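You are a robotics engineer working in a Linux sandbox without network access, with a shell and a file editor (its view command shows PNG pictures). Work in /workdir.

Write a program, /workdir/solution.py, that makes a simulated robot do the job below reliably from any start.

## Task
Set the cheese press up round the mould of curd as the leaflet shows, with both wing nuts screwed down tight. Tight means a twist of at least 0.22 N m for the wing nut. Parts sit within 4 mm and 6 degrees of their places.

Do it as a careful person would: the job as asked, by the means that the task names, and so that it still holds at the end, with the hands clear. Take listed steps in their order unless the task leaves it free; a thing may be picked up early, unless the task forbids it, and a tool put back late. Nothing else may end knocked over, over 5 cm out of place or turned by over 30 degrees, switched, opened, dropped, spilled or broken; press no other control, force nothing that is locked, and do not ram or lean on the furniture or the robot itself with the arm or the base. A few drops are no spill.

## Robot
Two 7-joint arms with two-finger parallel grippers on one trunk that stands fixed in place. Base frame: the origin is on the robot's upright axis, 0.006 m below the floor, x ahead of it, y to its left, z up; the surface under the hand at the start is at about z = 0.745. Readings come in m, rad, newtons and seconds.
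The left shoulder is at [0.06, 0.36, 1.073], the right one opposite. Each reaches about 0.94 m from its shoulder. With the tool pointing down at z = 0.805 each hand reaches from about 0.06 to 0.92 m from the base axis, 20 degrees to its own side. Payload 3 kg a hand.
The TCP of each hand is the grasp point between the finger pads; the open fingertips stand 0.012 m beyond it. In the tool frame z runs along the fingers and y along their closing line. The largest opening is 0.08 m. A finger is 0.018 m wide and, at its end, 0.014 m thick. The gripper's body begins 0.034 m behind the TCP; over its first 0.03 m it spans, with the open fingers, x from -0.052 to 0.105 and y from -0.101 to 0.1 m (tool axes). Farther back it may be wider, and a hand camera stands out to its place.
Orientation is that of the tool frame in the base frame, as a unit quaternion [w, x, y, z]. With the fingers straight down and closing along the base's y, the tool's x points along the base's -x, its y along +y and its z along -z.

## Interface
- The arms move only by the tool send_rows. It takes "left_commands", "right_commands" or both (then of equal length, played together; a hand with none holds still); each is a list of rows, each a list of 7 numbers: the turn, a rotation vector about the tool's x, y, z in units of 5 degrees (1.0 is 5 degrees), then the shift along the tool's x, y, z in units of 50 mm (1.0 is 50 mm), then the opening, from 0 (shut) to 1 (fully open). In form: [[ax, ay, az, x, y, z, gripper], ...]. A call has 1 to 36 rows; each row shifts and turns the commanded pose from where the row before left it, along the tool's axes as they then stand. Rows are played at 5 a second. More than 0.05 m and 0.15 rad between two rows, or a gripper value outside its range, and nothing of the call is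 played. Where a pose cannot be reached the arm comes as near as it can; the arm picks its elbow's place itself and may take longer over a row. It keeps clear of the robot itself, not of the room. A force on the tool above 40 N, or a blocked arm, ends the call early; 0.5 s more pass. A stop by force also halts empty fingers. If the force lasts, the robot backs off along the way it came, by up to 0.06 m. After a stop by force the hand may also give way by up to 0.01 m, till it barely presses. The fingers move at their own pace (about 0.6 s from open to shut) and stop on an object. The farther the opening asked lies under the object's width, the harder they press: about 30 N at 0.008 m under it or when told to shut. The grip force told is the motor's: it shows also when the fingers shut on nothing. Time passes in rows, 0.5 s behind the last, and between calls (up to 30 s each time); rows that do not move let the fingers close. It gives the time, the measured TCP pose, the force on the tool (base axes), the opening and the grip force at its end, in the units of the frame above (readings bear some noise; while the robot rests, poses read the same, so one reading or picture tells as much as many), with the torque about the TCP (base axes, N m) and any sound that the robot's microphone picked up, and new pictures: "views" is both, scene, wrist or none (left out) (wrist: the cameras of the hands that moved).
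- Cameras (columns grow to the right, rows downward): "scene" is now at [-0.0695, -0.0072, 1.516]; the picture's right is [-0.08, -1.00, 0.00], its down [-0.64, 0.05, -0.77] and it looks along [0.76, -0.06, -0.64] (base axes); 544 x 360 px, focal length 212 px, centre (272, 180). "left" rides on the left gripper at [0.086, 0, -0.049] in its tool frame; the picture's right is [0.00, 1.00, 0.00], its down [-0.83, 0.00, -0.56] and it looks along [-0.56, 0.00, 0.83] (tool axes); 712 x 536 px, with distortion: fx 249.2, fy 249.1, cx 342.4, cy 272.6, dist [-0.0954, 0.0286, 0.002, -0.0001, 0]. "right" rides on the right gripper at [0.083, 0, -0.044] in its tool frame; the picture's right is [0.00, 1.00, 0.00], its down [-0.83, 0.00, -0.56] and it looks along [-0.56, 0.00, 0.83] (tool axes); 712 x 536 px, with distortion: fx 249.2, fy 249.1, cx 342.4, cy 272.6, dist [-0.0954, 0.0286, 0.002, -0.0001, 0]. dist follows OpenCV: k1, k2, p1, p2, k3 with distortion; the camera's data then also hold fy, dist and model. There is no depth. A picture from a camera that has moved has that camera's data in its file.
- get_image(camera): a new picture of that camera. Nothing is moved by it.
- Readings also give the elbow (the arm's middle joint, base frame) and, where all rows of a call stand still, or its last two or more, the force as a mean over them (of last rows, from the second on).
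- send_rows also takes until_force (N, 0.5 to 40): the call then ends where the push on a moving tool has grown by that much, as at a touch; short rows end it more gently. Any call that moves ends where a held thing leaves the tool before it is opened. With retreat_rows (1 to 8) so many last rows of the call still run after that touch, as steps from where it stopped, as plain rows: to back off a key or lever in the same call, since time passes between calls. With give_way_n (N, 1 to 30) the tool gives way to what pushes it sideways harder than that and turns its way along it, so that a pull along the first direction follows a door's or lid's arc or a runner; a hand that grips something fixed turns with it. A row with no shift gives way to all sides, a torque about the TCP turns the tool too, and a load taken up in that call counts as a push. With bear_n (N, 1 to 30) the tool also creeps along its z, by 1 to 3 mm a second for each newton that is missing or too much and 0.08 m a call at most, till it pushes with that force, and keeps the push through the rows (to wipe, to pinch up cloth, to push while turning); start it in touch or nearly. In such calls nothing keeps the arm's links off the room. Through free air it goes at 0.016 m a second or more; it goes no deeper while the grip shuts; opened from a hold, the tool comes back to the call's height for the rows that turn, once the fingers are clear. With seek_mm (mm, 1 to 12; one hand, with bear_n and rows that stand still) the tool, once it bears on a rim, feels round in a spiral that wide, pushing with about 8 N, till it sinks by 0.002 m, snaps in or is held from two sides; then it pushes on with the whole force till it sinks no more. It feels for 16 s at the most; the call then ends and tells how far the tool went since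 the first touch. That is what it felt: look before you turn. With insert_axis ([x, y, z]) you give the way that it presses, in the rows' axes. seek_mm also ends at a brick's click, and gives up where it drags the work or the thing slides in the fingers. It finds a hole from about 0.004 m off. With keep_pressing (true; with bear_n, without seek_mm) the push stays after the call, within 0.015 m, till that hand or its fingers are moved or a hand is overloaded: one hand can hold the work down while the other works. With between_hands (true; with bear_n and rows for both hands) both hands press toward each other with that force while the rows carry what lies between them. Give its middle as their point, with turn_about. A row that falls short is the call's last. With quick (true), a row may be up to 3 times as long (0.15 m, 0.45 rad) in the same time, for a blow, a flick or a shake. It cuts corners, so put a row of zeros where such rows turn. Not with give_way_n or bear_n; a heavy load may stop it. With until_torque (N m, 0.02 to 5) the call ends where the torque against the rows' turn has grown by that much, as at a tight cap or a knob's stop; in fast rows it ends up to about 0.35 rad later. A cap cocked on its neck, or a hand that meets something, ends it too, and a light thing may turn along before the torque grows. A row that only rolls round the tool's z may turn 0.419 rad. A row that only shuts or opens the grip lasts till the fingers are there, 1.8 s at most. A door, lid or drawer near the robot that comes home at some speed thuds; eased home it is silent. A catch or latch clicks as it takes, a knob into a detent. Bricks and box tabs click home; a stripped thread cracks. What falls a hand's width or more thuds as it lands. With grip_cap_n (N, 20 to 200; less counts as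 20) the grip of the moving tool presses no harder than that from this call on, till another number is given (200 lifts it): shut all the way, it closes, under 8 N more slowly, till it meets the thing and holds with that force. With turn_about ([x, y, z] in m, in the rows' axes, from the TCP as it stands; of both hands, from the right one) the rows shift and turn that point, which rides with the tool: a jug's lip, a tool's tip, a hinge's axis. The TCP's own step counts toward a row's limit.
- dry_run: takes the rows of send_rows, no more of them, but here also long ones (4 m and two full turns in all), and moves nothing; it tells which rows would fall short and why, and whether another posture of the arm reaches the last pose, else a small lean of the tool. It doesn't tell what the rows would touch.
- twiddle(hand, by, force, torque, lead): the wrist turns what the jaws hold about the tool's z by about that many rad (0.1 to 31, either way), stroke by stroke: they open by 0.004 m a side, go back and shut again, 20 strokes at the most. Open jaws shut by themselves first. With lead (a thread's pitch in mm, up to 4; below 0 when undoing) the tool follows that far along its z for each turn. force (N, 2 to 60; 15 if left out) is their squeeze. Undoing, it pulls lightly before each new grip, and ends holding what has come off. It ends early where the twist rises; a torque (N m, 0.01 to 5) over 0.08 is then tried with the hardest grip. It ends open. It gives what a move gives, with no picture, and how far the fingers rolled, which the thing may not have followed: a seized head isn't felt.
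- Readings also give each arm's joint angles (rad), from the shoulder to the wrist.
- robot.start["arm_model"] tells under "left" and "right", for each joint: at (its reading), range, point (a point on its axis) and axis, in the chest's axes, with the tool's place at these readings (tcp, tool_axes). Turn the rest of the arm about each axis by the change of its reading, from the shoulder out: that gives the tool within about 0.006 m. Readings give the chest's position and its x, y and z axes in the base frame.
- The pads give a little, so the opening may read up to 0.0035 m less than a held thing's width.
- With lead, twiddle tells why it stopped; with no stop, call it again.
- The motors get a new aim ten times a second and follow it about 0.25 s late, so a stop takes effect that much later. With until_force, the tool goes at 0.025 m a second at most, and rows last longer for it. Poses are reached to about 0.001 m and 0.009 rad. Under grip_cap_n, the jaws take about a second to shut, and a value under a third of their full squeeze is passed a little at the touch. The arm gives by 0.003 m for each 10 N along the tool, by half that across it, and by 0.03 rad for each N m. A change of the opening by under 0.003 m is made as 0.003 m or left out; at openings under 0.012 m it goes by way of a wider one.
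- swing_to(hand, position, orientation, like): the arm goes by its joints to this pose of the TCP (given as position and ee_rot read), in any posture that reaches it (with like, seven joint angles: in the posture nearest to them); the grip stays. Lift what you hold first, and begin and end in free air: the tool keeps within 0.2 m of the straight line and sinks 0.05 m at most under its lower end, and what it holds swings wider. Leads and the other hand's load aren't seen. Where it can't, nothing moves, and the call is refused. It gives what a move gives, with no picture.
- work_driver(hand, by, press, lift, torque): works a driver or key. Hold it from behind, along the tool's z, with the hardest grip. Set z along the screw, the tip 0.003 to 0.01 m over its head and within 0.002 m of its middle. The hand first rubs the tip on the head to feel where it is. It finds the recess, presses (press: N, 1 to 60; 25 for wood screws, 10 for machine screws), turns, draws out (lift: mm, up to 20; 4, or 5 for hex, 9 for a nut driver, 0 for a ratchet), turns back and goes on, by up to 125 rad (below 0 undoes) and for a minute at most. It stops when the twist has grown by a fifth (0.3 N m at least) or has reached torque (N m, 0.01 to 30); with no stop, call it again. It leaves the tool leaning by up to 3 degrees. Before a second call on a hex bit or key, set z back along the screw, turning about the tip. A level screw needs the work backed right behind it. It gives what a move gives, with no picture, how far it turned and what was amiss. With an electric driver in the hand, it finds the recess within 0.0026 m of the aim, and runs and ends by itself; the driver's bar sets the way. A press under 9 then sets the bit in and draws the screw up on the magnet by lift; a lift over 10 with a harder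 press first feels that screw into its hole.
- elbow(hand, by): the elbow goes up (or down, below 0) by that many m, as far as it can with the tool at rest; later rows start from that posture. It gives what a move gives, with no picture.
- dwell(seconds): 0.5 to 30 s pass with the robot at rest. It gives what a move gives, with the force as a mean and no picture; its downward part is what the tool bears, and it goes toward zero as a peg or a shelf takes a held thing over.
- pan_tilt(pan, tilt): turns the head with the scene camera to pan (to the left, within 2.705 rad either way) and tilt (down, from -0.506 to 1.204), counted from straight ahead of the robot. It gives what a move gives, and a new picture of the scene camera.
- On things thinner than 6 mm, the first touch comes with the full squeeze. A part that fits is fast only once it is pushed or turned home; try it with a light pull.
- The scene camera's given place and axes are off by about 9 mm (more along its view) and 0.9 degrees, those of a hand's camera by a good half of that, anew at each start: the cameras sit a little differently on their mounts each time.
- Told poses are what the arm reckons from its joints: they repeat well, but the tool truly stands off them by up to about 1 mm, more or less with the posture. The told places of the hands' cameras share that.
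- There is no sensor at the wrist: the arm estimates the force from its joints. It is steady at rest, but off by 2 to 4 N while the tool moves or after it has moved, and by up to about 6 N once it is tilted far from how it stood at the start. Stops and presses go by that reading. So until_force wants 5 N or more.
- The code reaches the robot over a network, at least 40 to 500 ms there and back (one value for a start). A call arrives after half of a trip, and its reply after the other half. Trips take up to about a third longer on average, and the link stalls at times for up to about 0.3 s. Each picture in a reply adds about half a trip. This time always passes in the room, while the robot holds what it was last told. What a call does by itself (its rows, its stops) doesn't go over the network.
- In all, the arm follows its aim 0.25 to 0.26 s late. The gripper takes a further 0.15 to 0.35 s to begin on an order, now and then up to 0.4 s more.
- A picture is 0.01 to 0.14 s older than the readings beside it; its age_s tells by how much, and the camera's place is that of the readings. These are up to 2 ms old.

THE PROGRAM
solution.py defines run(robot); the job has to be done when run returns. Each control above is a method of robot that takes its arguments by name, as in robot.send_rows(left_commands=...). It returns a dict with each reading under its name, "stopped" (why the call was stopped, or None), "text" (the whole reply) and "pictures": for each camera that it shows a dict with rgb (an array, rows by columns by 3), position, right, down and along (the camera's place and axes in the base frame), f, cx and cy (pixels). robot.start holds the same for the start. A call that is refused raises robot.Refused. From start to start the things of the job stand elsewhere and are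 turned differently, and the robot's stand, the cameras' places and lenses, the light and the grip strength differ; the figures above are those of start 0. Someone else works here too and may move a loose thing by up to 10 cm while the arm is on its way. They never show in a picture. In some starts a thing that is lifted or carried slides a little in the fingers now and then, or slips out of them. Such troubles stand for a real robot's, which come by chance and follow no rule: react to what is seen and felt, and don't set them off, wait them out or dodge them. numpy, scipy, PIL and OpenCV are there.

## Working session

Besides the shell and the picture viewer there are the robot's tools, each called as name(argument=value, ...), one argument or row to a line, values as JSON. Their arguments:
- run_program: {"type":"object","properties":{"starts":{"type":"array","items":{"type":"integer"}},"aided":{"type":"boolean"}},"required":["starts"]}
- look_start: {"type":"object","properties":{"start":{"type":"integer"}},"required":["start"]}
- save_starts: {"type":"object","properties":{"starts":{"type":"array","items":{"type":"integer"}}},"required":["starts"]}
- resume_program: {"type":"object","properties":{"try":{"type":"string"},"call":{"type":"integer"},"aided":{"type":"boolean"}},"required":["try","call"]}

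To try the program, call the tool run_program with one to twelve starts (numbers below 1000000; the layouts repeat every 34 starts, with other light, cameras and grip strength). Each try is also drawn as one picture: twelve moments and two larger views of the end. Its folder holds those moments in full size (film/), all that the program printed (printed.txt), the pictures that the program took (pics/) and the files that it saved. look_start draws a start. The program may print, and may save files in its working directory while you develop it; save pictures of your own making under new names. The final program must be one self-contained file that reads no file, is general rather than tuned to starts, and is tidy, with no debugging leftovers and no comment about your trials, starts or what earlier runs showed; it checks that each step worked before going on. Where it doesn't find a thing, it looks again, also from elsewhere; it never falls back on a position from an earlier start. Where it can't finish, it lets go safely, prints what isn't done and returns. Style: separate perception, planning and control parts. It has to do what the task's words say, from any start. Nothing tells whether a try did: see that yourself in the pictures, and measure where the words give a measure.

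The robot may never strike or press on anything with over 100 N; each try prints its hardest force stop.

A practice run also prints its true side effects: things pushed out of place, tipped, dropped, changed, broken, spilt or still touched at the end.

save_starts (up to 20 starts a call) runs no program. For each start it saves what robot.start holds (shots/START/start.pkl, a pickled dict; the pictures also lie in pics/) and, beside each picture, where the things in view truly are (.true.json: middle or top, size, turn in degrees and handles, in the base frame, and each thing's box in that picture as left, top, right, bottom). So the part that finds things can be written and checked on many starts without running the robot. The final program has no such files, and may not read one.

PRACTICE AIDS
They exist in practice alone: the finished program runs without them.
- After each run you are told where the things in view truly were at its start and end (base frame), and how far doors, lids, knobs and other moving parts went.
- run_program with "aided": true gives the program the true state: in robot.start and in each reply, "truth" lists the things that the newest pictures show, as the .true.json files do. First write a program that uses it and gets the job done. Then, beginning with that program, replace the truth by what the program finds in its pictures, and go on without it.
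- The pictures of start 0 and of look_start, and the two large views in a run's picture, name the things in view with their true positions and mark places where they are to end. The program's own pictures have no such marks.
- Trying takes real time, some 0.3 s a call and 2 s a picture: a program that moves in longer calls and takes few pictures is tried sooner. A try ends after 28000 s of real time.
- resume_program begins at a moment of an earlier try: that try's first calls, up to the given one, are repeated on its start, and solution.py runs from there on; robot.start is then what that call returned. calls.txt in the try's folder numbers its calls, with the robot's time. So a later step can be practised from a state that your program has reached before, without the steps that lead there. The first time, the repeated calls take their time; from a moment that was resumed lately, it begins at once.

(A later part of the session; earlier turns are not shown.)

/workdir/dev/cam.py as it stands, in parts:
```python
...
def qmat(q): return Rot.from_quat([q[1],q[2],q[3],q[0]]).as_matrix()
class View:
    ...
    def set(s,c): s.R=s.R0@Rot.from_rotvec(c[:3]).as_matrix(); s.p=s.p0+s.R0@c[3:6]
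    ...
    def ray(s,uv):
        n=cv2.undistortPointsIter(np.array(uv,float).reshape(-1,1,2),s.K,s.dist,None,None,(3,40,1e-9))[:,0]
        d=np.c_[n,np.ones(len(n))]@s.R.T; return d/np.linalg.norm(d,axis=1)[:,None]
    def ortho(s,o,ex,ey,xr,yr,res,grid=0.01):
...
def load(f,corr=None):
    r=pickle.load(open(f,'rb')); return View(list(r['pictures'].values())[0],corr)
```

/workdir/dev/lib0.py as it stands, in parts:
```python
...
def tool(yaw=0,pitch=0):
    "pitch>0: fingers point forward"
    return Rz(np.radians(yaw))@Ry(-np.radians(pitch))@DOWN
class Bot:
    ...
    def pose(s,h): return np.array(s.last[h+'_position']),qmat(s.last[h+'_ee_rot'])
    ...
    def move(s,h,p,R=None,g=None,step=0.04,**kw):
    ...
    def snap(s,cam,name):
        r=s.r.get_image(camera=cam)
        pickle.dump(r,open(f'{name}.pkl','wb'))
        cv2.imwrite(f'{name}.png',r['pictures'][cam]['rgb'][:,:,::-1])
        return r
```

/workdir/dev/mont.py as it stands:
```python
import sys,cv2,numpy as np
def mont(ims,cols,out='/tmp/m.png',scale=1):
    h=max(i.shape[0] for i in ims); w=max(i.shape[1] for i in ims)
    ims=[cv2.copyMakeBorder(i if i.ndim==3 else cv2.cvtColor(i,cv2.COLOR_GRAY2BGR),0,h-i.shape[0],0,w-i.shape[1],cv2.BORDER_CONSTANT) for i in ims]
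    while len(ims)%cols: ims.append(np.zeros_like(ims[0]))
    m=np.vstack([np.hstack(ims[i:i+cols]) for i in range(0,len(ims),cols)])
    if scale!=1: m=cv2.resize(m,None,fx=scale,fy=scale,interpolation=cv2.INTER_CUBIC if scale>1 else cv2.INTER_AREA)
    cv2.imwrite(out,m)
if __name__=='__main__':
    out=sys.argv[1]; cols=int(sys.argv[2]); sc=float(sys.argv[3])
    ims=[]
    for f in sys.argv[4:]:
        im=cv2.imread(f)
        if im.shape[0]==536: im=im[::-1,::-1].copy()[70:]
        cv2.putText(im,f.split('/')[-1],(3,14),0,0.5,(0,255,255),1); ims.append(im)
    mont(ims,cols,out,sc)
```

run_program(
  starts=[1],
  aided=true,
)

```text
start 1: the program ran to its end; ended at 39 s after 23 calls; force stops 0; side effects: none; picture: runs/006_start1/film.png
truly, at the start (base frame, m): cheese press base middle [0.669, 0.023, 0.871], turned -76.0 degrees; whey tray middle [0.631, 0.247, 0.76], turned -102.0 degrees; cheese mould middle [0.808, 0.27, 0.788], turned -90.0 degrees; follower disc middle [0.683, 0.437, 0.764], turned -89.0 degrees; pusher block middle [0.577, 0.417, 0.778], turned -91.0 degrees; pressure bar middle [0.828, 0.055, 0.757], turned -71.0 degrees; gauge pin middle [0.763, -0.327, 0.797], turned -78.0 degrees; press spring middle [0.734, -0.191, 0.776], turned -78.0 degrees; press spring middle [0.749, -0.259, 0.776], turned -78.0 degrees; top bar middle [0.907, -0.233, 0.756], turned -97.0 degrees; steel washer middle [0.666, -0.205, 0.768], turned -78.0 degrees; steel washer middle [0.68, -0.274, 0.768], turned -78.0 degrees; wing nut middle [0.602, -0.219, 0.767], turned -78.0 degrees; wing nut middle [0.617, -0.287, 0.767], turned -78.0 degrees; fittings board middle [0.684, -0.268, 0.765], turned -78.0 degrees
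truly, at the end (base frame, m): cheese press base middle [0.669, 0.023, 0.871], turned -76.0 degrees; whey tray middle [0.631, 0.247, 0.76], turned -102.0 degrees; cheese mould middle [0.808, 0.27, 0.788], turned -90.0 degrees; follower disc middle [0.683, 0.437, 0.764], turned -89.0 degrees; pusher block middle [0.577, 0.417, 0.778], turned -91.0 degrees; pressure bar middle [0.828, 0.055, 0.757], turned -71.0 degrees; gauge pin middle [0.763, -0.327, 0.797], turned -78.0 degrees; press spring middle [0.734, -0.191, 0.776], turned -78.0 degrees; press spring middle [0.749, -0.259, 0.776], turned -78.0 degrees; top bar middle [0.907, -0.233, 0.756], turned -97.0 degrees; steel washer middle [0.666, -0.205, 0.768], turned -78.0 degrees; steel washer middle [0.68, -0.274, 0.768], turned -78.0 degrees; wing nut middle [0.602, -0.219, 0.767], turned -78.0 degrees; wing nut middle [0.617, -0.287, 0.767], turned -78.0 degrees
```

```bash
cd /workdir/dev; d=$(ls -d ../runs/* | tail -1); grep -v '^$' $d/printed.txt | tail -3; python3 -c "
from cam import *; from mont import mont
ims=[]
for i in range(7):
    v=load(f'$d/h{i}.pkl'); s=pickle.load(open(f'$d/s{i}.pkl','rb')); R=qmat(s['left_ee_rot']); p=s['left_position']
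    ex=R[:,0] if i in(0,6) else R[:,1]
    if i<3: ims.append(v.ortho(p,ex,R[:,2],(-.125,.125),(-.2,.03),.0005))
    elif i<5: ims.append(v.ortho(p,ex,R[:,2],(-.05,.05),(-.07,.022),.0002))
    elif i==6: ims.append(v.ortho(p,ex,R[:,2],(-.1,.4),(-.43,.03),.001,0.02))
mont(ims,3)
"
```

```text
left to [0.5  0.2  0.95] err mm [-0.8 -0.7 -0.8] deg [-0.41 -0.24  0.16] F [-1.5, -0.8, -1.9] w 0.0797 t 32.7
left to [0.5  0.2  0.95] err mm [ 0.4 -1.2  1. ] deg [ 0.11 -0.11 -0.46] F [-1.6, 0.7, -0.6] w 0.0797 t 37.5
dict_keys(['stopped', 'text', 'taken', 'truth', 'pictures'])
```

View /tmp/m.png

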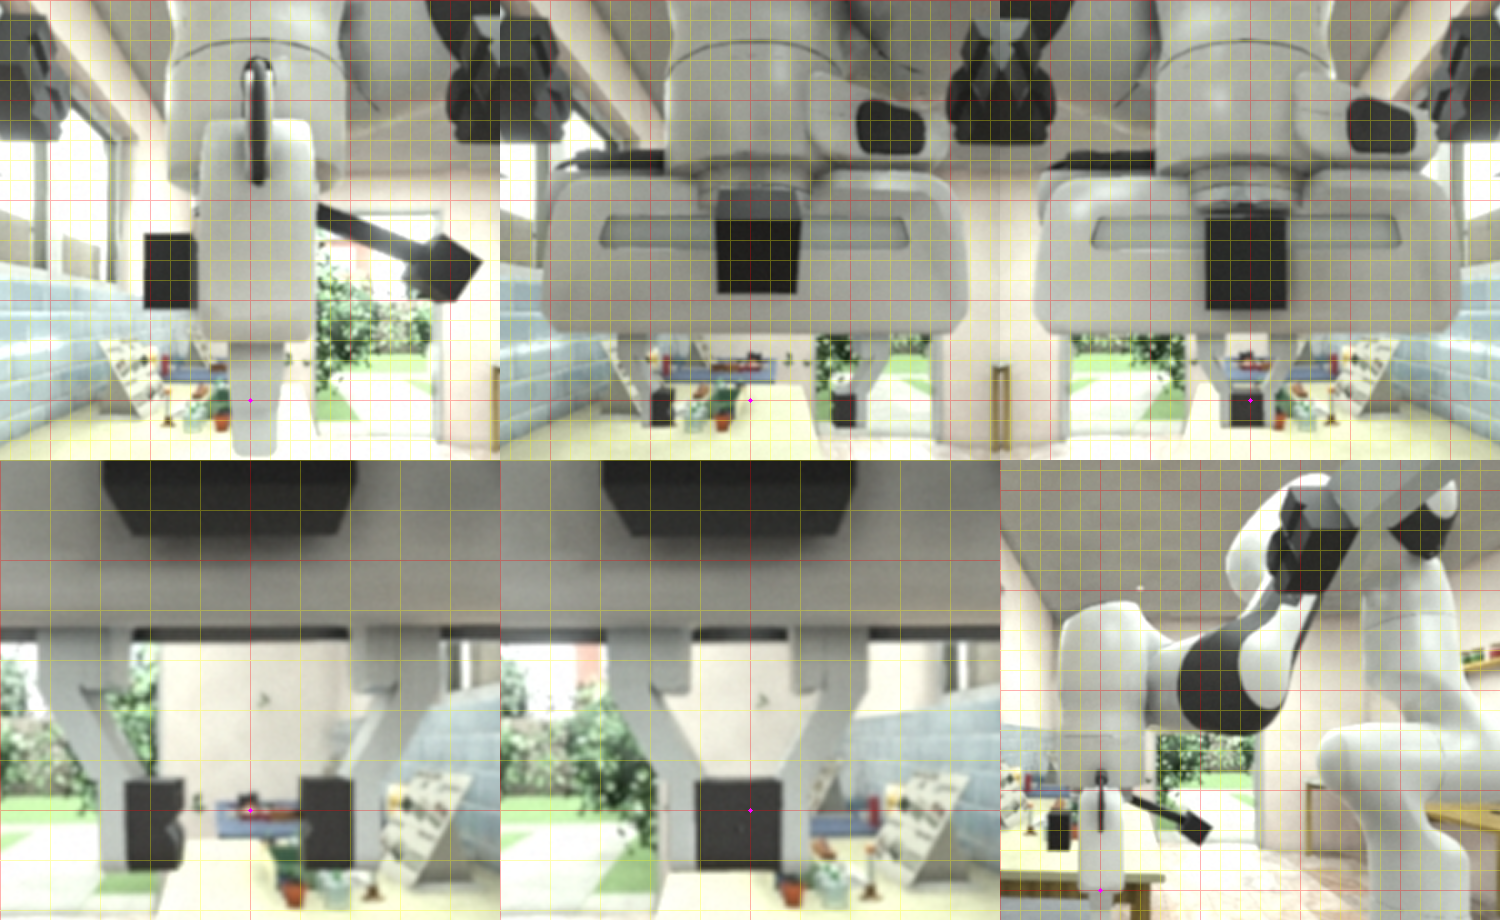

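```bash
cd /workdir/dev; cat > ba0.py <<'E'
from cam import *
from scipy.optimize import least_squares
import itertools,sys
def feats(v):
    g=cv2.cvtColor(v.rgb,cv2.COLOR_RGB2GRAY); m=np.full(g.shape,255,np.uint8); m[335:]=0
    k,d=cv2.SIFT_create(contrastThreshold=0.015).detectAndCompute(g,m)
    uv=np.array([x.pt for x in k])-0.25
    n=cv2.undistortPointsIter(uv.reshape(-1,1,2),v.K,v.dist,None,None,(3,40,1e-9))[:,0]
    n=np.c_[n,np.ones(len(n))]; 
    return n/np.linalg.norm(n,axis=1)[:,None],np.sqrt(d/d.sum(1,keepdims=True))
def calib(V):
    F=[feats(v) for v in V]; M=[]
    for i,j in itertools.combinations(range(len(V)),2):
        if np.linalg.norm(V[i].p-V[j].p)<0.03: continue
        m=[(a.queryIdx,a.trainIdx) for a,b in cv2.BFMatcher().knnMatch(F[i][1],F[j][1],k=2) if a.distance<0.8*b.distance]
        if len(m)>5:
            m=np.array(m); M.append([i,j,F[i][0][m[:,0]],F[j][0][m[:,1]]])
    def res(c,split=False):
        for v in V: v.set(c)
        o=[]
        for i,j,a,b in M:
            A=a@V[i].R.T;B=b@V[j].R.T;t=V[j].p-V[i].p
            na=np.cross(t,A);nb=np.cross(t,B)
            o.append(249*(na*B).sum(1)/np.sqrt((na**2).sum(1)+(nb**2).sum(1)))
        return o if split else np.concatenate(o)
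    c=np.zeros(6)
    for th in (12,4,2):
        for m,r in zip(M,res(c,True)):
            k=abs(r)<th; m[2]=m[2][k]; m[3]=m[3][k]
        s=least_squares(res,c,loss='cauchy',f_scale=th/4,x_scale=0.01); c=s.x
    r=res(c); print(len(r),'med',np.median(abs(r)).round(3),'deg',np.degrees(c[:3]).round(2),'mm',(c[3:]*1000).round(2))
    return c
if __name__=='__main__':
  for h in 'rl':
    V=[load(f'../runs/005_start0/c{h}{i}.pkl') for i in range(12)]
    calib(V[:6]); calib(V[6:]); calib(V[::2]); calib(V[1::2]); c=calib(V); np.save(f'corr0{h}.npy',c)
E
time python3 ba0.py
```

```text
189 med 0.49 deg [-0.26  0.36  0.16] mm [  1.81  -1.2  -14.32]
786 med 0.182 deg [-0.26  0.47  0.12] mm [  1.47  -0.44 -15.77]
228 med 0.302 deg [-0.35  0.51 -0.02] mm [  1.51  -2.69 -14.42]
399 med 0.132 deg [-0.25  0.48  0.09] mm [  1.51  -0.36 -15.71]
1917 med 0.174 deg [-0.27  0.48  0.12] mm [  1.41  -0.58 -16.1 ]
161 med 0.246 deg [-0.19  0.08  0.02] mm [-5.43 -2.09  6.57]
555 med 0.226 deg [-0.12 -0.07  0.14] mm [-4.36 -3.14  7.97]
275 med 0.268 deg [-0.17 -0.08  0.14] mm [-4.5  -3.39  8.14]
321 med 0.194 deg [-0.2  -0.05  0.11] mm [-4.39 -2.56  5.85]
1501 med 0.215 deg [-0.18 -0.06  0.15] mm [-4.45 -2.58  6.44]
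real	0m7.486s
user	0m10.735s
sys	0m0.572s
```

```bash
cd /workdir/dev; python3 -c "
from cam import *; from mont import mont
cr=np.load('corr0r.npy');cl=np.load('corr0l.npy')
a=np.radians(-105);u=np.array([np.cos(a),np.sin(a),0]);c=np.array([.721,-.097,0]);Z=np.array([0,0,1.])
def side(v,p,xr,zr,res,grid=.005):
    d=p-v.p;e=np.cross(d,Z);e/=np.linalg.norm(e); return v.ortho(p,e,-Z,xr,zr,res,grid)
def top(v,p,r,res,grid=.005,yaw=0):
    a=np.radians(yaw);return v.ortho(p,[np.sin(a),-np.cos(a),0],[-np.cos(a),-np.sin(a),0],(-r,r),(-r,r),res,grid)
L=lambda n,r=4:load(f'../runs/00{r}_start0/{n}.pkl',cl if 'l' in n else cr)
ims=[side(L('cr8',5),c+.09*u+.991*Z,(-.02,.02),(-.008,.032),.0001),
 side(L('cl8',5),c-.09*u+.991*Z,(-.02,.02),(-.008,.032),.0001),
 top(L('r5'),c+.769*Z,.13,.00065,.01,-15),
 top(L('cr7',5),c+.769*Z,.13,.00065,.01,-15),
 top(L('l1'),[.658,.146,.770],.07,.00035),
 top(L('l1'),[.658,.146,.753],.07,.00035),
 top(L('l4'),[.833,.143,.8255],.06,.0003),
 top(L('l3'),[.778,.309,.777],.02,.0001),
 top(L('r2'),[.681,-.37,.766],.02,.0001),
 top(L('r2'),[.616,-.365,.765],.025,.000125),
 side(L('r1'),np.array([.616,-.365,.753]),(-.025,.025),(-.035,.015),.000125),
 side(L('r3'),np.array([.745,-.446,.753]),(-.05,.05),(-.09,.01),.00025),
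 side(L('r2'),np.array([.751,-.376,.753]),(-.03,.03),(-.05,.01),.00015),
 top(L('cr3',5),[.751,-.376,.793],.02,.0001),
 top(L('l4'),np.array([.851,-.09,.763])+.09*np.array([.087,.996,0]),.03,.00015,.005,-5),
 top(L('a1',3),np.array([.848,-.396,.761]),.12,.0006,.01,-5),
]
mont([i[:400,:400] for i in ims],4)
"
```

```text
(no output)
```

View /tmp/m.png

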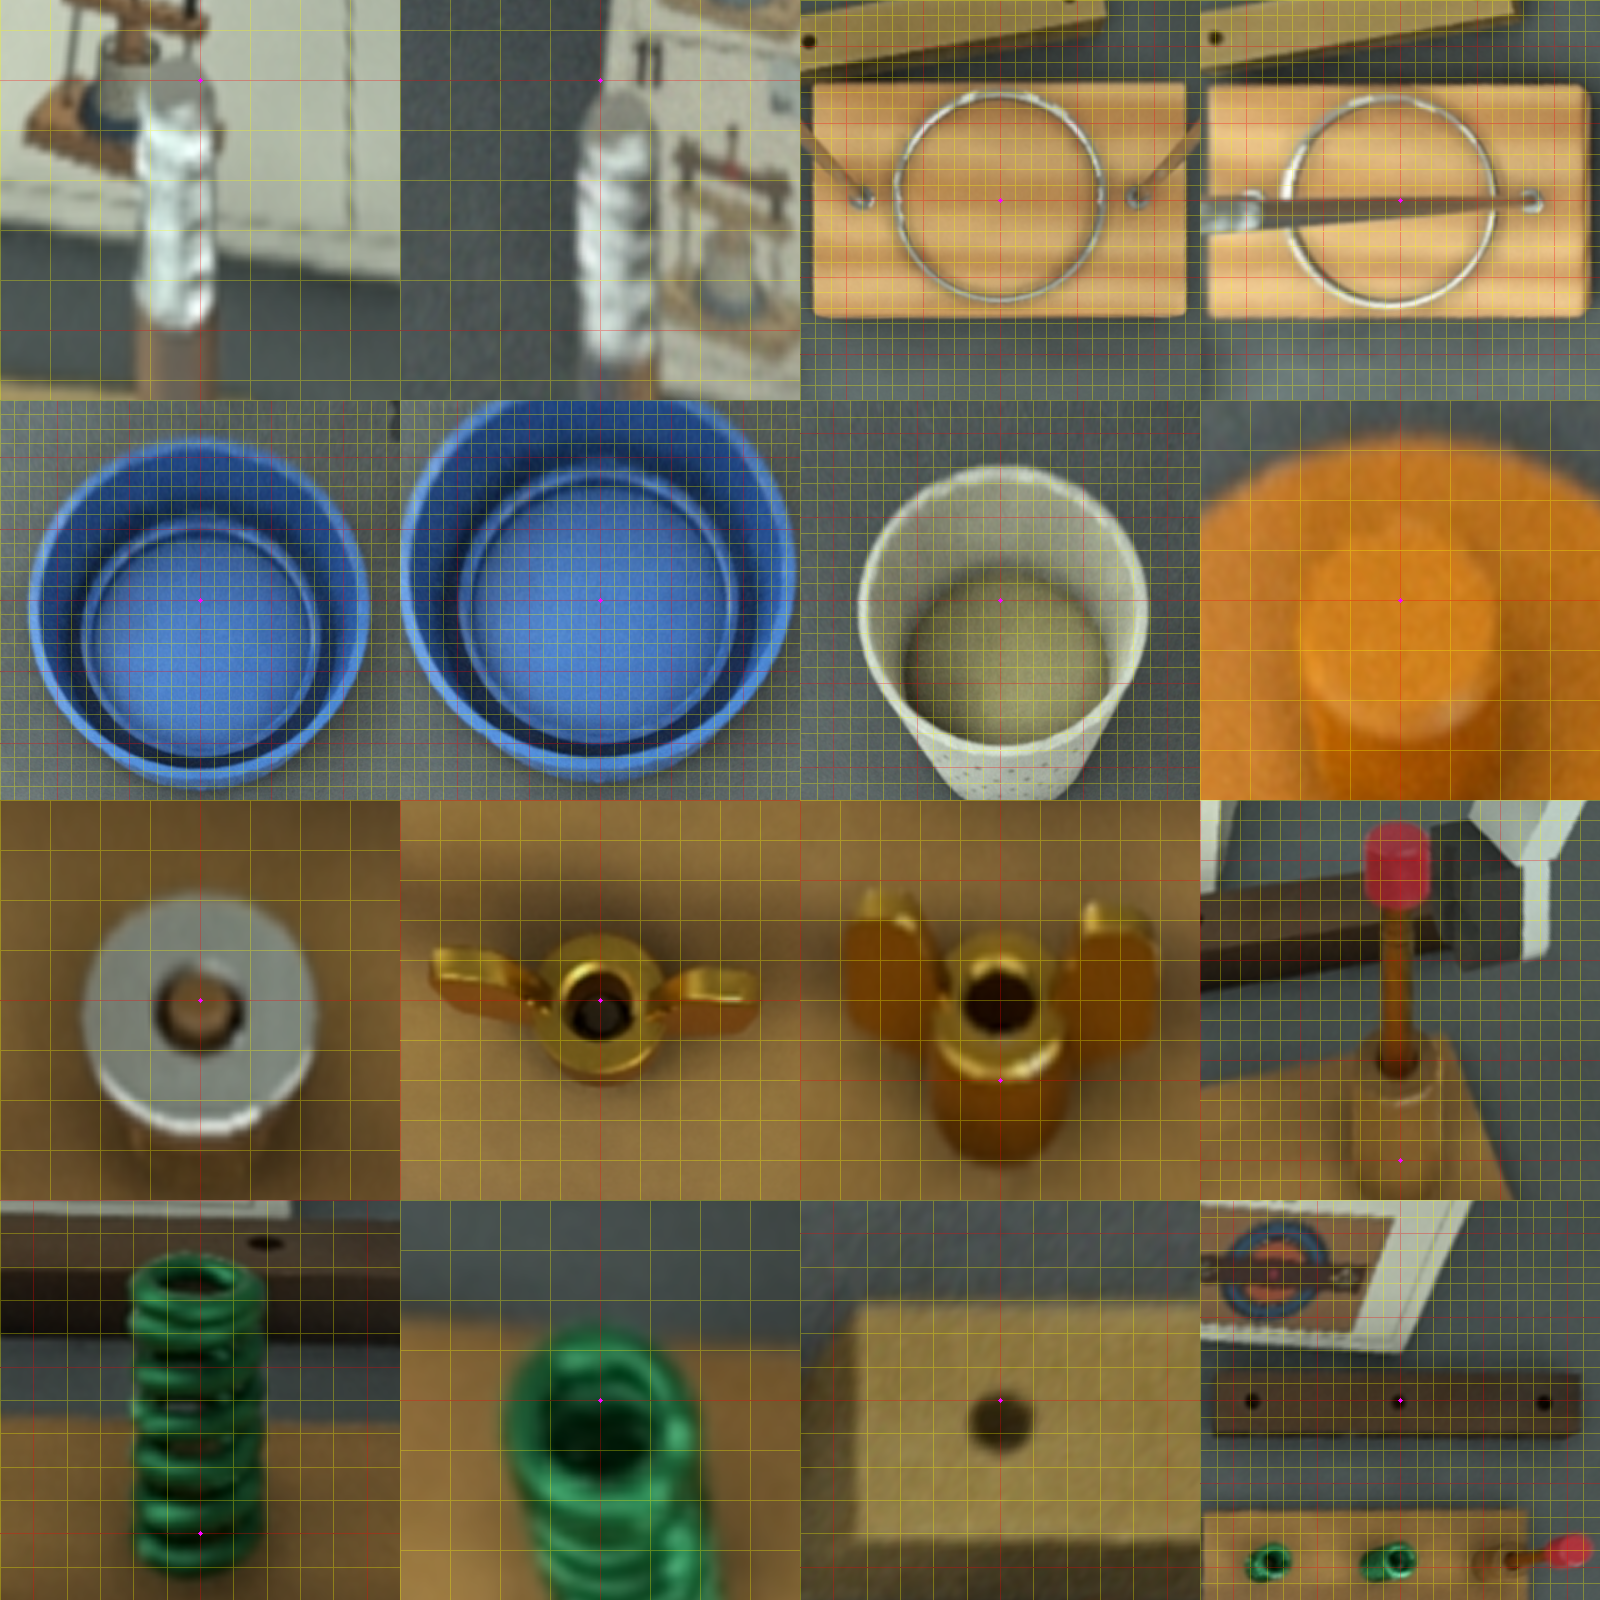

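```bash
cd /workdir/dev; python3 -c "
from cam import *; from mont import mont
ims=[]
for h in ('left','right'):
  for g in (1.0,0.33,0.0):
    im=cv2.imread(f'../runs/005_start0/g_{h}_{g}.png')
    x0={1.0:130,0.33:220,0.0:262}[g]
    c=im[335:495,x0:x0+160].astype(float)/255
    ims.append(cv2.resize((c**0.6*255).astype(np.uint8),None,fx=3.2,fy=3.2,interpolation=cv2.INTER_CUBIC))
mont(ims,3)
"
cat > ba1.py <<'E'
from ba0 import *
def calib2(V,c0):
    F=[];M=[]
    for v in V:
        g=cv2.cvtColor(v.rgb,cv2.COLOR_RGB2GRAY); m=np.full(g.shape,255,np.uint8); m[335:]=0
        k,d=cv2.SIFT_create(contrastThreshold=0.015).detectAndCompute(g,m); F.append((np.array([x.pt for x in k])-.25,np.sqrt(d/d.sum(1,keepdims=True))))
    for i,j in itertools.combinations(range(len(V)),2):
        if np.linalg.norm(V[i].p-V[j].p)<0.03: continue
        m=[(a.queryIdx,a.trainIdx) for a,b in cv2.BFMatcher().knnMatch(F[i][1],F[j][1],k=2) if a.distance<0.8*b.distance]
        if len(m)>5:
            m=np.array(m); M.append([i,j,F[i][0][m[:,0]],F[j][0][m[:,1]]])
    K0=V[0].K.copy();d0=V[0].dist.copy()
    def res(c,split=False):
        for v in V:
            v.set(c); v.K=K0.copy(); v.K[0,0]*=1+c[6]; v.K[1,1]*=1+c[7]; v.K[:2,2]+=250*c[8:10]; v.dist=d0+[c[10],c[11],0,0,0]
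        o=[]
        for i,j,a,b in M:
            if len(a)==0: o.append(np.zeros(0)); continue
            A=V[i].ray(a);B=V[j].ray(b);t=V[j].p-V[i].p
            na=np.cross(t,A);nb=np.cross(t,B)
            o.append(249*(na*B).sum(1)/np.sqrt((na**2).sum(1)+(nb**2).sum(1)))
        return o if split else np.concatenate(o)
    c=np.r_[c0,np.zeros(6)]
    for th in (4,2):
        for m,r in zip(M,res(c,True)):
            k=abs(r)<th; m[2]=m[2][k]; m[3]=m[3][k]
        s=least_squares(res,c,loss='cauchy',f_scale=th/4,x_scale=0.01); c=s.x
    r=res(c); print(len(r),'med',np.median(abs(r)).round(3),'deg',np.degrees(c[:3]).round(2),'mm',(c[3:6]*1000).round(2),c[6:].round(4))
for h in 'rl':
    V=[load(f'../runs/005_start0/c{h}{i}.pkl') for i in range(12)]+[load(f'../runs/004_start0/{h}{i}.pkl') for i in range(5)]
    calib(V);calib2(V,np.load(f'corr0{h}.npy'))
E
python3 ba1.py
```

```text
2845 med 0.231 deg [-0.26  0.49  0.13] mm [  1.32  -0.31 -16.55]
2853 med 0.226 deg [-0.16  0.35  0.13] mm [  0.76  -0.22 -17.12] [ 0.0038  0.0032 -0.0045 -0.0017 -0.0023  0.0006]
2103 med 0.223 deg [-0.18 -0.04  0.12] mm [-4.43 -2.1   5.11]
2104 med 0.226 deg [-0.11 -0.06  0.13] mm [-4.59 -1.91  4.57] [ 0.0022  0.0025 -0.0004 -0.0007 -0.      0.0003]
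```

View /tmp/m.png

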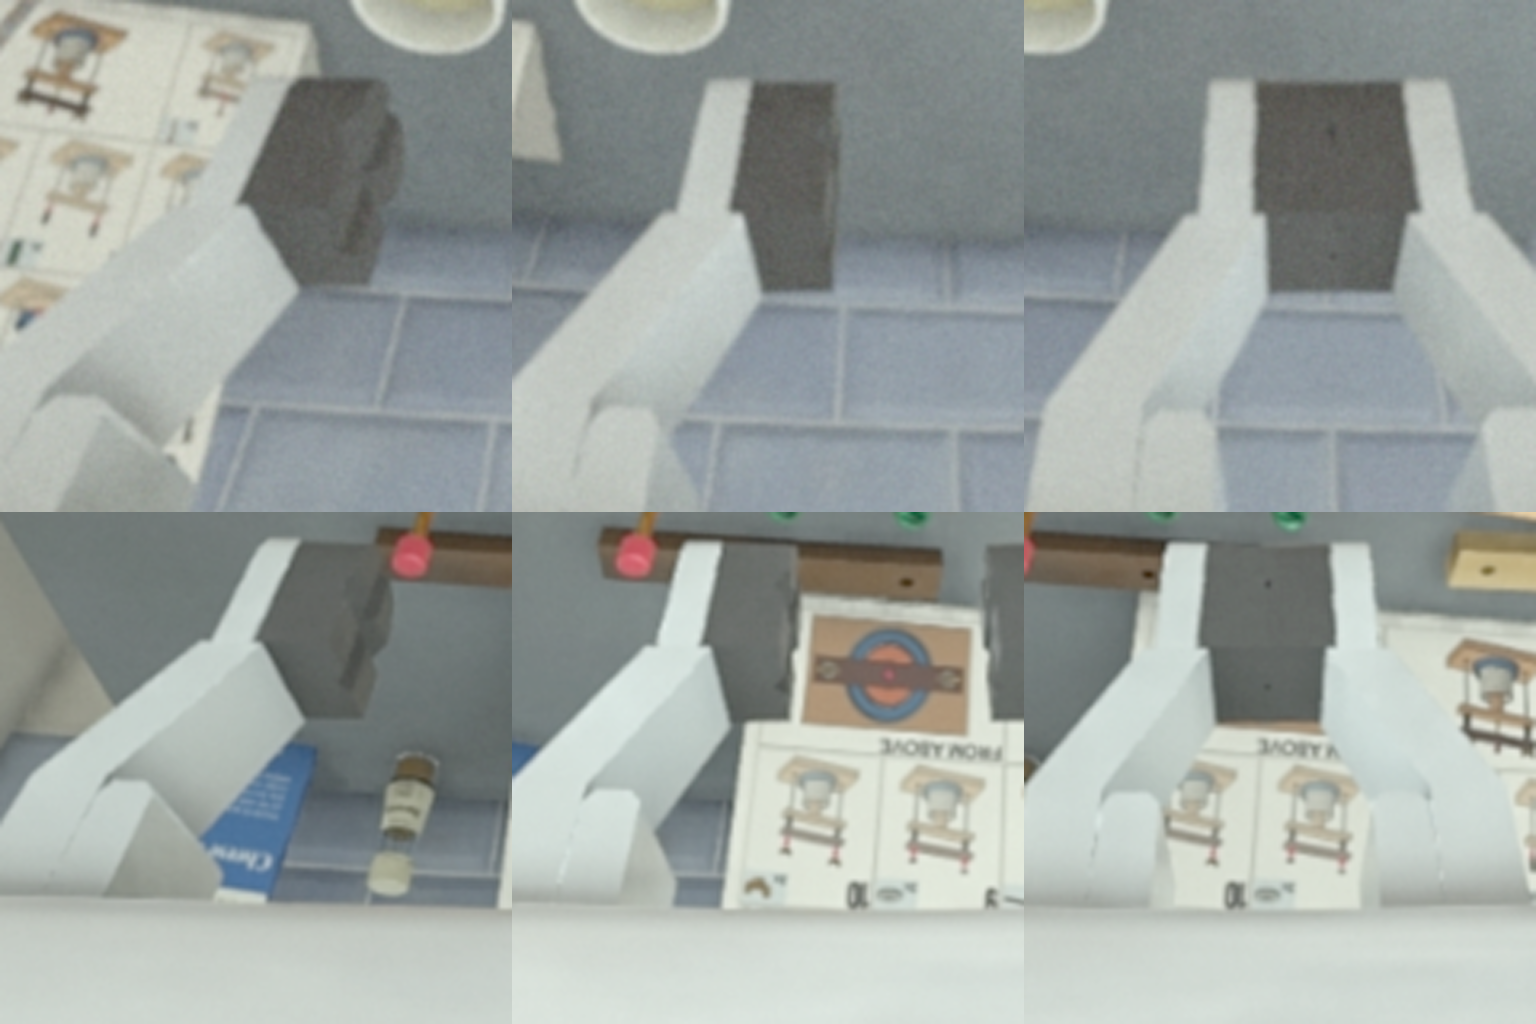

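```bash
cd /workdir; cat dev/lib0.py > solution.py; cat >> solution.py <<'E'
def short(r,h='right'):
    t=[l for l in r['text'].split('\n') if not l.startswith(('left_','right_','chest','head','time_s'))]
    print('  t',r['time_s'],r[h+'_position'],r[h+'_ee_rot'],'F',r[h+'_wrist_force'],'T',r[h+'_ft_torque'],'w',r[h+'_gripper_width'],r[h+'_gripper_force'],r['stopped'],t)
def run(robot):
    b=Bot(robot)
    b.move('right',[0.616,-0.365,0.85],tool(85,0))
    for d in ([0,0,0],[0,0,0],[.3,0,0],[.3,0,0],[.3,0,0],[-.3,0,0],[-.3,0,0],[-.3,0,0],[0,.5,0],[0,.5,0],[0,-.5,0],[0,-.5,0],[0,0,20],[0,0,-20],[0,0,0]):
        b.last=robot.send_rows(right_commands=[[0,0,0,*[x/50 for x in d],1]]); print(d,b.last['right_position'],b.last['right_wrist_force'])
    b.move('right',[0.616,-0.365,0.80],tool(85,0),g=0.4)
    b.move('right',[0.616,-0.365,0.768],tool(85,0),step=0.01); b.snap('right','n0')
    b.move('right',[0.616,-0.365,0.768],tool(85,0),g=0); short(b.last); b.snap('right','n1')
    b.move('right',[0.616,-0.365,1.03],tool(85,0))
    rod=np.array([.721,-.097])+0.088*np.array([np.cos(np.radians(-105)),np.sin(np.radians(-105))])
    b.move('right',[*rod,1.03],tool(85,0))
    b.move('right',[*rod,1.012],tool(85,0),step=0.01);b.move('right',[*rod,1.012],tool(85,0),step=0.01); b.snap('right','n2')
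    b.move('right',[*rod,0.99],tool(85,0),step=0.001,until_force=6); short(b.last); b.snap('right','n3')
    b.last=robot.send_rows(right_commands=[[0,0,0,0,0,0,0]]*5,bear_n=5); short(b.last)
    b.last=robot.send_rows(right_commands=[[0,0,2,0,0,0,0]]*18,bear_n=5); short(b.last); b.snap('right','n4')
    nut=lambda r:print([(t['centre'],t['yaw'],t['tilt']) for t in r['truth'] if t['name'] in('wing nut','cheese press base')])
    nut(b.snap('right','n4'))
    for i in range(2):
        b.last=robot.twiddle(hand='right',by=12,lead=1.25,torque=0.3); short(b.last); nut(b.snap('right',f'n{5+i}'))
    print(b.last.keys())
E
```

```text
(no output)
```

run_program(
  starts=[0],
  aided=true,
)

```text
start 0: the program ran to its end; ended at 158 s after 36 calls; force stops 0; side effects: none; picture: runs/007_start0/film.png
truly, at the start (base frame, m): cheese press base middle [0.721, -0.097, 0.868], turned -105.0 degrees; whey tray middle [0.658, 0.146, 0.758], turned -108.0 degrees; cheese mould middle [0.833, 0.143, 0.786], turned -64.0 degrees; follower disc middle [0.778, 0.309, 0.761], turned -109.0 degrees; pusher block middle [0.666, 0.287, 0.775], turned -117.0 degrees; pressure bar middle [0.851, -0.09, 0.754], turned -95.0 degrees; gauge pin middle [0.745, -0.446, 0.794], turned -95.0 degrees; press spring middle [0.756, -0.306, 0.773], turned -95.0 degrees; press spring middle [0.751, -0.376, 0.773], turned -95.0 degrees; top bar middle [0.848, -0.396, 0.753], turned -95.0 degrees; steel washer middle [0.687, -0.3, 0.765], turned -95.0 degrees; steel washer middle [0.681, -0.37, 0.765], turned -95.0 degrees; wing nut middle [0.622, -0.295, 0.764], turned -95.0 degrees; wing nut middle [0.616, -0.365, 0.764], turned -95.0 degrees; fittings board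 middle [0.686, -0.366, 0.762], turned -95.0 degrees
truly, at the end (base frame, m): cheese press base middle [0.721, -0.098, 0.868], turned -105.0 degrees; whey tray middle [0.658, 0.146, 0.758], turned -108.0 degrees; cheese mould middle [0.833, 0.143, 0.786], turned -64.0 degrees; follower disc middle [0.778, 0.309, 0.761], turned -109.0 degrees; pusher block middle [0.666, 0.287, 0.775], turned -117.0 degrees; pressure bar middle [0.851, -0.09, 0.754], turned -95.0 degrees; gauge pin middle [0.745, -0.446, 0.794], turned -95.0 degrees; press spring middle [0.756, -0.306, 0.773], turned -95.0 degrees; press spring middle [0.751, -0.376, 0.773], turned -95.0 degrees; top bar middle [0.848, -0.396, 0.753], turned -95.0 degrees; steel washer middle [0.687, -0.3, 0.765], turned -95.0 degrees; steel washer middle [0.681, -0.37, 0.765], turned -95.0 degrees; wing nut middle [0.622, -0.295, 0.764], turned -95.0 degrees; wing nut middle [0.698, -0.184, 0.991], turned 150.0 degrees; fittings board middle [0.686, -0.366, 0.762], turned -95.0 degrees; leaflet middle [1.009, -0.212, 0.878], turned -99.0 degrees
08 -0.06] F [-0.8, 1.8, 0.8] w 0.0162 t 28.6
right to [ 0.6982 -0.182   1.012 ] err mm [-0.5 -0.2  0. ] deg [-0.08 -0.08 -0.06] F [-0.4, 1.5, 1.1] w 0.0162 t 29.6
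STOP stopped in row 15 (right hand): the force on the tool changed by as much as was asked; the commanded pose now lies on the row's line, as far along as the tool got
right to [ 0.6982 -0.182   0.99  ] err mm [-0.1 -0.6  8.8] deg [-0.08  0.08 -0.06] F [-0.5, -2.2, 2.0] w 0.0162 t 33.9
  t 33.9 [0.6981, -0.1826, 0.9988] [-0.001, -0.676, 0.737, 0.0] F [-0.5, -2.2, 2.0] T [0.22, -0.01, -0.02] w 0.0162 29.5 stopped in row 15 (right hand): the force on the tool changed by as much as was asked; the commanded pose now lies on the row's line, as far along as the tool got ["right joints allow a turn about the tool's z of: [3.316, -2.618]", "stopped in row 15 (right hand): the force on the tool changed by as much as was asked; the commanded pose now lies on the row's line, as far along as the tool got"]
  t 36.1 [0.6981, -0.1826, 0.9988] [-0.001, -0.676, 0.737, 0.0] F [-1.6, -4.5, 4.1] T [0.19, 0.0, -0.01] w 0.0162 29.7 None ["right joints allow a turn about the tool's z of: [3.316, -2.618]"]
  t 40.5 [0.698, -0.1823, 0.9981] [0.001, 0.737, 0.676, 0.0] F [-0.3, -2.7, 4.4] T [-0.02, 0.09, -0.04] w 0.0162 29.9 None ["right joints allow a turn about the tool's z of: [0.175, -5.76]"]
[([0.721, -0.097, 0.868], -105.0, 0), ([0.622, -0.295, 0.764], -95.0, 0), ([0.698, -0.182, 0.995], 85.0, 0)]
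  t 98.9 [0.6995, -0.1831, 0.9968] [-0.002, 0.519, 0.855, -0.002] F [0.8, 0.7, 0.6] T [0.03, 0.06, -0.03] w 0.0462 0.1 None ['fingers rolled: 12.008', 'strokes: 5']
[([0.721, -0.097, 0.868], -105.0, 0), ([0.622, -0.295, 0.764], -95.0, 0), ([0.698, -0.182, 0.993], -62.0, 0)]
  t 157.9 [0.6982, -0.1836, 0.9943] [-0.003, 0.262, 0.965, 0.002] F [-0.6, 0.6, 0.4] T [-0.04, -0.18, 0.16] w 0.0462 0.1 None ['fingers rolled: 12.008', 'strokes: 5']
[([0.721, -0.098, 0.868], -105.0, 0), ([0.622, -0.295, 0.764], -95.0, 0), ([0.698, -0.184, 0.991], 150.0, 0)]
dict_keys(['stopped', 'text', 'time_s', 'left_position', 'left_ee_rot', 'left_wrist_force', 'left_mean force', 'left_ft_torque', 'left_gripper_width', 'left_gripper_force', 'left_joint angles', 'left_elbow', 'right_position', 'right_ee_rot', 'right_wrist_force', 'right_mean force', 'right_ft_torque', 'right_gripper_width', 'right_gripper_force', 'right_joint angles', 'right_elbow', 'chest position', 'chest axes', 'head pan, tilt', 'fingers rolled', 'strokes', 'truth', 'pictures'])
```

```bash
cd /workdir; d=$(ls -d runs/* | tail -1); cd $d; head -30 printed.txt; python3 ../../dev/mont.py /tmp/m.png 3 0.7 n{0,1,2,3,4,6}.png
```

```text
right to [ 0.616 -0.365  0.85 ] err mm [-0.1  0.4  0.7] deg [-0.23  0.25 -0.06] F [-0.2, 1.0, 0.1] w 0.0801 t 3.1
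[0, 0, 0] [0.616, -0.3647, 0.8502] [0.3, 1.3, 0.0]
[0, 0, 0] [0.616, -0.3647, 0.8502] [0.3, 1.2, 0.1]
[0.3, 0, 0] [0.616, -0.3647, 0.8502] [0.3, 1.2, 0.0]
[0.3, 0, 0] [0.6157, -0.3661, 0.85] [0.5, 1.3, 0.3]
[0.3, 0, 0] [0.6157, -0.366, 0.85] [0.5, 1.3, 0.3]
[-0.3, 0, 0] [0.6157, -0.366, 0.85] [0.5, 1.3, 0.3]
[-0.3, 0, 0] [0.6157, -0.366, 0.85] [0.5, 1.3, 0.3]
[-0.3, 0, 0] [0.6163, -0.3647, 0.8502] [0.5, 1.2, 0.4]
[0, 0.5, 0] [0.6163, -0.3648, 0.8502] [0.4, 1.2, 0.4]
[0, 0.5, 0] [0.615, -0.3646, 0.8501] [0.6, 0.8, 0.8]
[0, -0.5, 0] [0.615, -0.3646, 0.85] [0.6, 0.8, 0.8]
[0, -0.5, 0] [0.6159, -0.3646, 0.8501] [0.8, 1.1, 0.5]
[0, 0, 20] [0.6155, -0.3646, 0.831] [-2.0, 0.7, 2.0]
[0, 0, -20] [0.6161, -0.3649, 0.8498] [-0.6, -1.1, -0.4]
[0, 0, 0] [0.6164, -0.3649, 0.8502] [-0.2, -1.1, -0.2]
right to [ 0.616 -0.365  0.8  ] err mm [-0.2  0.4  0.4] deg [-0.01 -0.16  0.11] F [0.7, 0.2, 2.4] w 0.0321 t 19.6
right to [ 0.616 -0.365  0.768] err mm [-0.3 -0.2  0. ] deg [-0.01 -0.16 -0.06] F [-0.2, 0.5, 0.8] w 0.0321 t 21.2
right to [ 0.616 -0.365  0.768] err mm [-0.1 -0.1 -0.3] deg [-0.01 -0.16 -0.38] F [0.6, 0.2, 0.6] w 0.0162 t 23.1
  t 23.1 [0.6159, -0.3651, 0.7677] [0.001, -0.678, 0.735, 0.001] F [0.6, 0.2, 0.6] T [-0.16, -0.02, -0.06] w 0.0162 30.1 None ["right joints allow a turn about the tool's z of: [4.189, -2.793]"]
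right to [ 0.616 -0.365  1.03 ] err mm [-0.7  1.3  0. ] deg [ 0.09  0.24 -0.06] F [1.7, -0.9, -1.0] w 0.0162 t 25.7
right to [ 0.6982 -0.182   1.03  ] err mm [ 1.7 -0.6  0.3] deg [0.08 0.08 0.27] F [-1.5, 0.6, 0.6] w 0.0162 t 27.5
right to [ 0.6982 -0.182   1.012 ] err mm [-0.4 -0.2 -0.5] deg [-0.08 -0.08 -0.06] F [-0.8, 1.8, 0.8] w 0.0162 t 28.6
right to [ 0.6982 -0.182   1.012 ] err mm [-0.5 -0.2  0. ] deg [-0.08 -0.08 -0.06] F [-0.4, 1.5, 1.1] w 0.0162 t 29.6
STOP stopped in row 15 (right hand): the force on the tool changed by as much as was asked; the commanded pose now lies on the row's line, as far along as the tool got
right to [ 0.6982 -0.182   0.99  ] err mm [-0.1 -0.6  8.8] deg [-0.08  0.08 -0.06] F [-0.5, -2.2, 2.0] w 0.0162 t 33.9
  t 33.9 [0.6981, -0.1826, 0.9988] [-0.001, -0.676, 0.737, 0.0] F [-0.5, -2.2, 2.0] T [0.22, -0.01, -0.02] w 0.0162 29.5 stopped in row 15 (right hand): the force on the tool changed by as much as was asked; the commanded pose now lies on the row's line, as far along as the tool got ["right joints allow a turn about the tool's z of: [3.316, -2.618]", "stopped in row 15 (right hand): the force on the tool changed by as much as was asked; the commanded pose now lies on the row's line, as far along as the tool got"]
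  t 36.1 [0.6981, -0.1826, 0.9988] [-0.001, -0.676, 0.737, 0.0] F [-1.6, -4.5, 4.1] T [0.19, 0.0, -0.01] w 0.0162 29.7 None ["right joints allow a turn about the tool's z of: [3.316, -2.618]"]
  t 40.5 [0.698, -0.1823, 0.9981] [0.001, 0.737, 0.676, 0.0] F [-0.3, -2.7, 4.4] T [-0.02, 0.09, -0.04] w 0.0162 29.9 None ["right joints allow a turn about the tool's z of: [0.175, -5.76]"]
[([0.721, -0.097, 0.868], -105.0, 0), ([0.622, -0.295, 0.764], -95.0, 0), ([0.698, -0.182, 0.995], 85.0, 0)]
```

View /tmp/m.png

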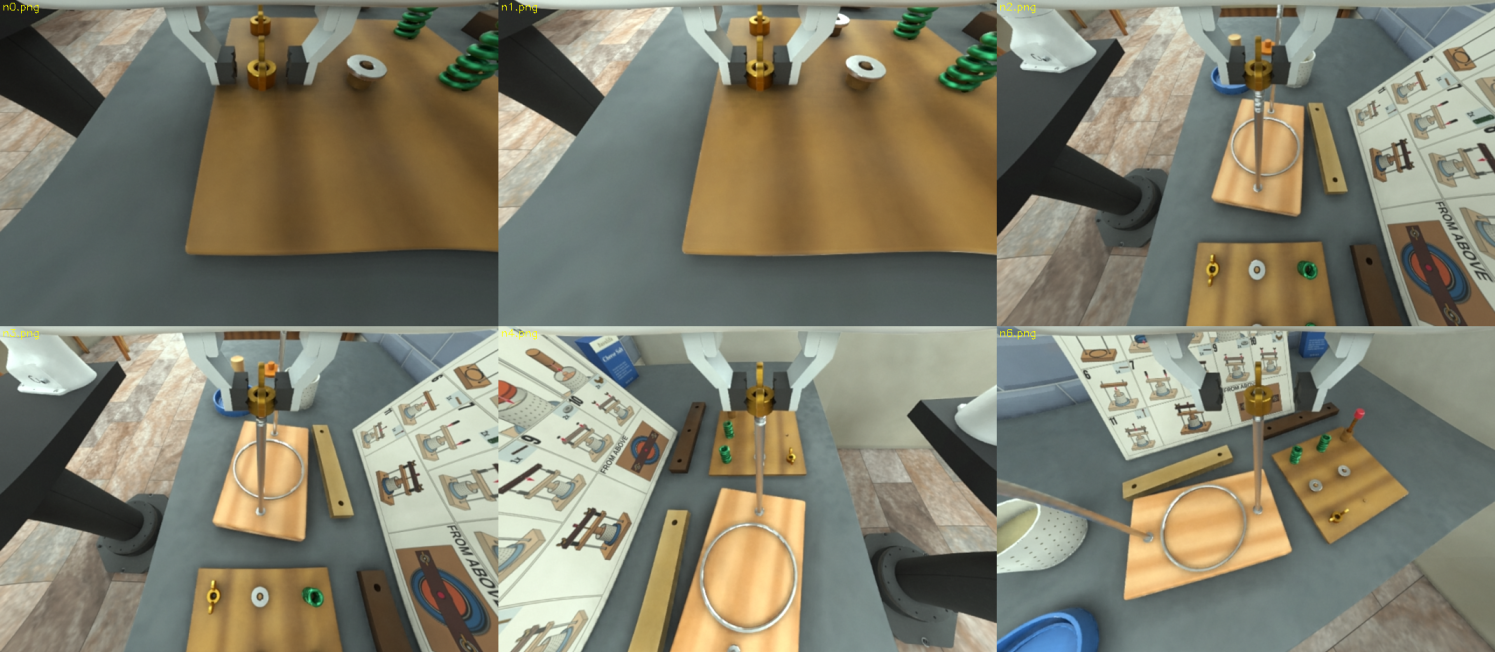

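```bash
cd /workdir; cat >> dev/lib0.py <<'E'
def short(r,h='right'):
    t=[l for l in r['text'].split('\n') if not l.startswith(('left','right','chest','head','time_s'))]
    print('  t',r['time_s'],r[h+'_position'],'F',r[h+'_wrist_force'],'T',r[h+'_ft_torque'],'w',r[h+'_gripper_width'],r[h+'_gripper_force'],t)
def tr(r,*names): print('   TRUE',[(t['name'],t['centre'],t['yaw'],t['tilt'],t['foot_top_z']) for t in r['truth'] if t['name'] in names])
E
cat dev/lib0.py > solution.py; cat >> solution.py <<'E'
def run(robot):
    b=Bot(robot); h='left'; T=0.748; C=np.array([.669,.023]); n=np.array([np.cos(np.radians(14)),np.sin(np.radians(14))])
    def pp(name,src,off,zg,yaw0,yaw1,g,zc,zp):
        a=np.array(src)-off*n; c=C-off*n
        b.move(h,[*a,1.04],tool(yaw0),g=g); b.move(h,[*a,zg+.03]); b.move(h,[*a,zg],tool(yaw0),step=.01); b.move(h,[*a,zg],tool(yaw0),g=0); 
        b.move(h,[*a,1.1],tool(yaw0)); tr(b.snap(h,name[:4]+'0'),name)
        b.move(h,[*c,1.1],tool(yaw1)); b.move(h,[*c,zc],tool(yaw1)); b.move(h,[*c,zc],tool(yaw1)); tr(b.snap(h,name[:4]+'1'),name)
        b.move(h,[*c,zp],tool(yaw1),step=.003,until_force=7); tr(b.snap(h,name[:4]+'2'),name)
        b.move(h,b.pose(h)[0],tool(yaw1),g=b.last[h+'_gripper_width']/.08+.12); b.move(h,[*c,1.04]); tr(b.snap(h,name[:4]+'3'),name,'cheese press base')
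    pp('whey tray',[.631,.247],.060,T+.022,-76,-76,.25,T+.07,T+.03)
    pp('cheese mould',[.808,.27],.0435,T+.075,-76,-76,.3,T+.13,T+.08)
    pp('follower disc',[.683,.437],0,T+.028,-31,-31,.5,T+.15,T+.08)
    pp('pusher block',[.577,.417],0,T+.05,-31,-31,.8,T+.18,T+.10)
    a=np.array([.828,.055])-.085*np.array([np.cos(np.radians(-71)),np.sin(np.radians(-71))])
    b.move(h,[.7,.25,1.04],tool(-100,0),g=0)
    b.move(h,[.7,.25,1.04],tool(-180,-30))
    b.move(h,[.76,.25,.82]);b.move(h,[*a,.80]); b.snap(h,'d0')
    b.move(h,[*a,.76],step=.002,until_force=5); short(b.last,h); tr(b.snap(h,'d1'),'pressure bar')
    p=b.pose(h)[0]
    b.move(h,p+[0,0,-.001]); 
    b.move(h,p+[-.03,.06,-.001],step=.006); tr(b.snap(h,'d2'),'pressure bar')
    b.move(h,p+[-.08,.08,-.001],step=.006); tr(b.snap(h,'d3'),'pressure bar')
    b.move(h,p+[-.08,.08,.1]); tr(b.snap(h,'d4'),'pressure bar')
    print('\n'*3000)
E
```

```text
(no output)
```

run_program(
  starts=[1],
  aided=true,
)

```text
start 1: the program ran to its end; ended at 106 s after 74 calls; force stops 0; side effects: none; picture: runs/008_start1/film.png
truly, at the start (base frame, m): cheese press base middle [0.669, 0.023, 0.871], turned -76.0 degrees; whey tray middle [0.631, 0.247, 0.76], turned -102.0 degrees; cheese mould middle [0.808, 0.27, 0.788], turned -90.0 degrees; follower disc middle [0.683, 0.437, 0.764], turned -89.0 degrees; pusher block middle [0.577, 0.417, 0.778], turned -91.0 degrees; pressure bar middle [0.828, 0.055, 0.757], turned -71.0 degrees; gauge pin middle [0.763, -0.327, 0.797], turned -78.0 degrees; press spring middle [0.734, -0.191, 0.776], turned -78.0 degrees; press spring middle [0.749, -0.259, 0.776], turned -78.0 degrees; top bar middle [0.907, -0.233, 0.756], turned -97.0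 degrees; steel washer middle [0.666, -0.205, 0.768], turned -78.0 degrees; steel washer middle [0.68, -0.274, 0.768], turned -78.0 degrees; wing nut middle [0.602, -0.219, 0.767], turned -78.0 degrees; wing nut middle [0.617, -0.287, 0.767], turned -78.0 degrees; fittings board middle [0.684, -0.268, 0.765], turned -78.0 degrees
truly, at the end (base frame, m): cheese press base middle [0.667, 0.023, 0.871], turned -75.0 degrees; whey tray middle [0.666, 0.023, 0.791], turned -102.0 degrees; cheese mould middle [0.664, 0.023, 0.823], turned -89.0 degrees; follower disc middle [0.663, 0.023, 0.849], turned -88.0 degrees; pusher block middle [0.663, 0.022, 0.873], turned -89.0 degrees; pressure bar middle [0.749, 0.137, 0.757], turned -70.0 degrees; gauge pin middle [0.763, -0.327, 0.797], turned -78.0 degrees; press spring middle [0.734, -0.191, 0.776], turned -78.0 degrees; press spring middle [0.749, -0.259, 0.776], turned -78.0 degrees; top bar middle [0.907, -0.233, 0.756], turned -97.0 degrees; steel washer middle [0.666, -0.205, 0.768], turned -78.0 degrees; steel washer middle [0.68, -0.274, 0.768], turned -78.0 degrees; wing nut middle [0.602, -0.219, 0.767], turned -78.0 degrees; wing nut middle [0.617, -0.287, 0.767], turned -78.0 degrees; leaflet middle [1.061, 0.139, 0.881], turned -98.0 degrees; fittings board middle [0.684, -0.268, 0.765], turned -78.0 degrees
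```

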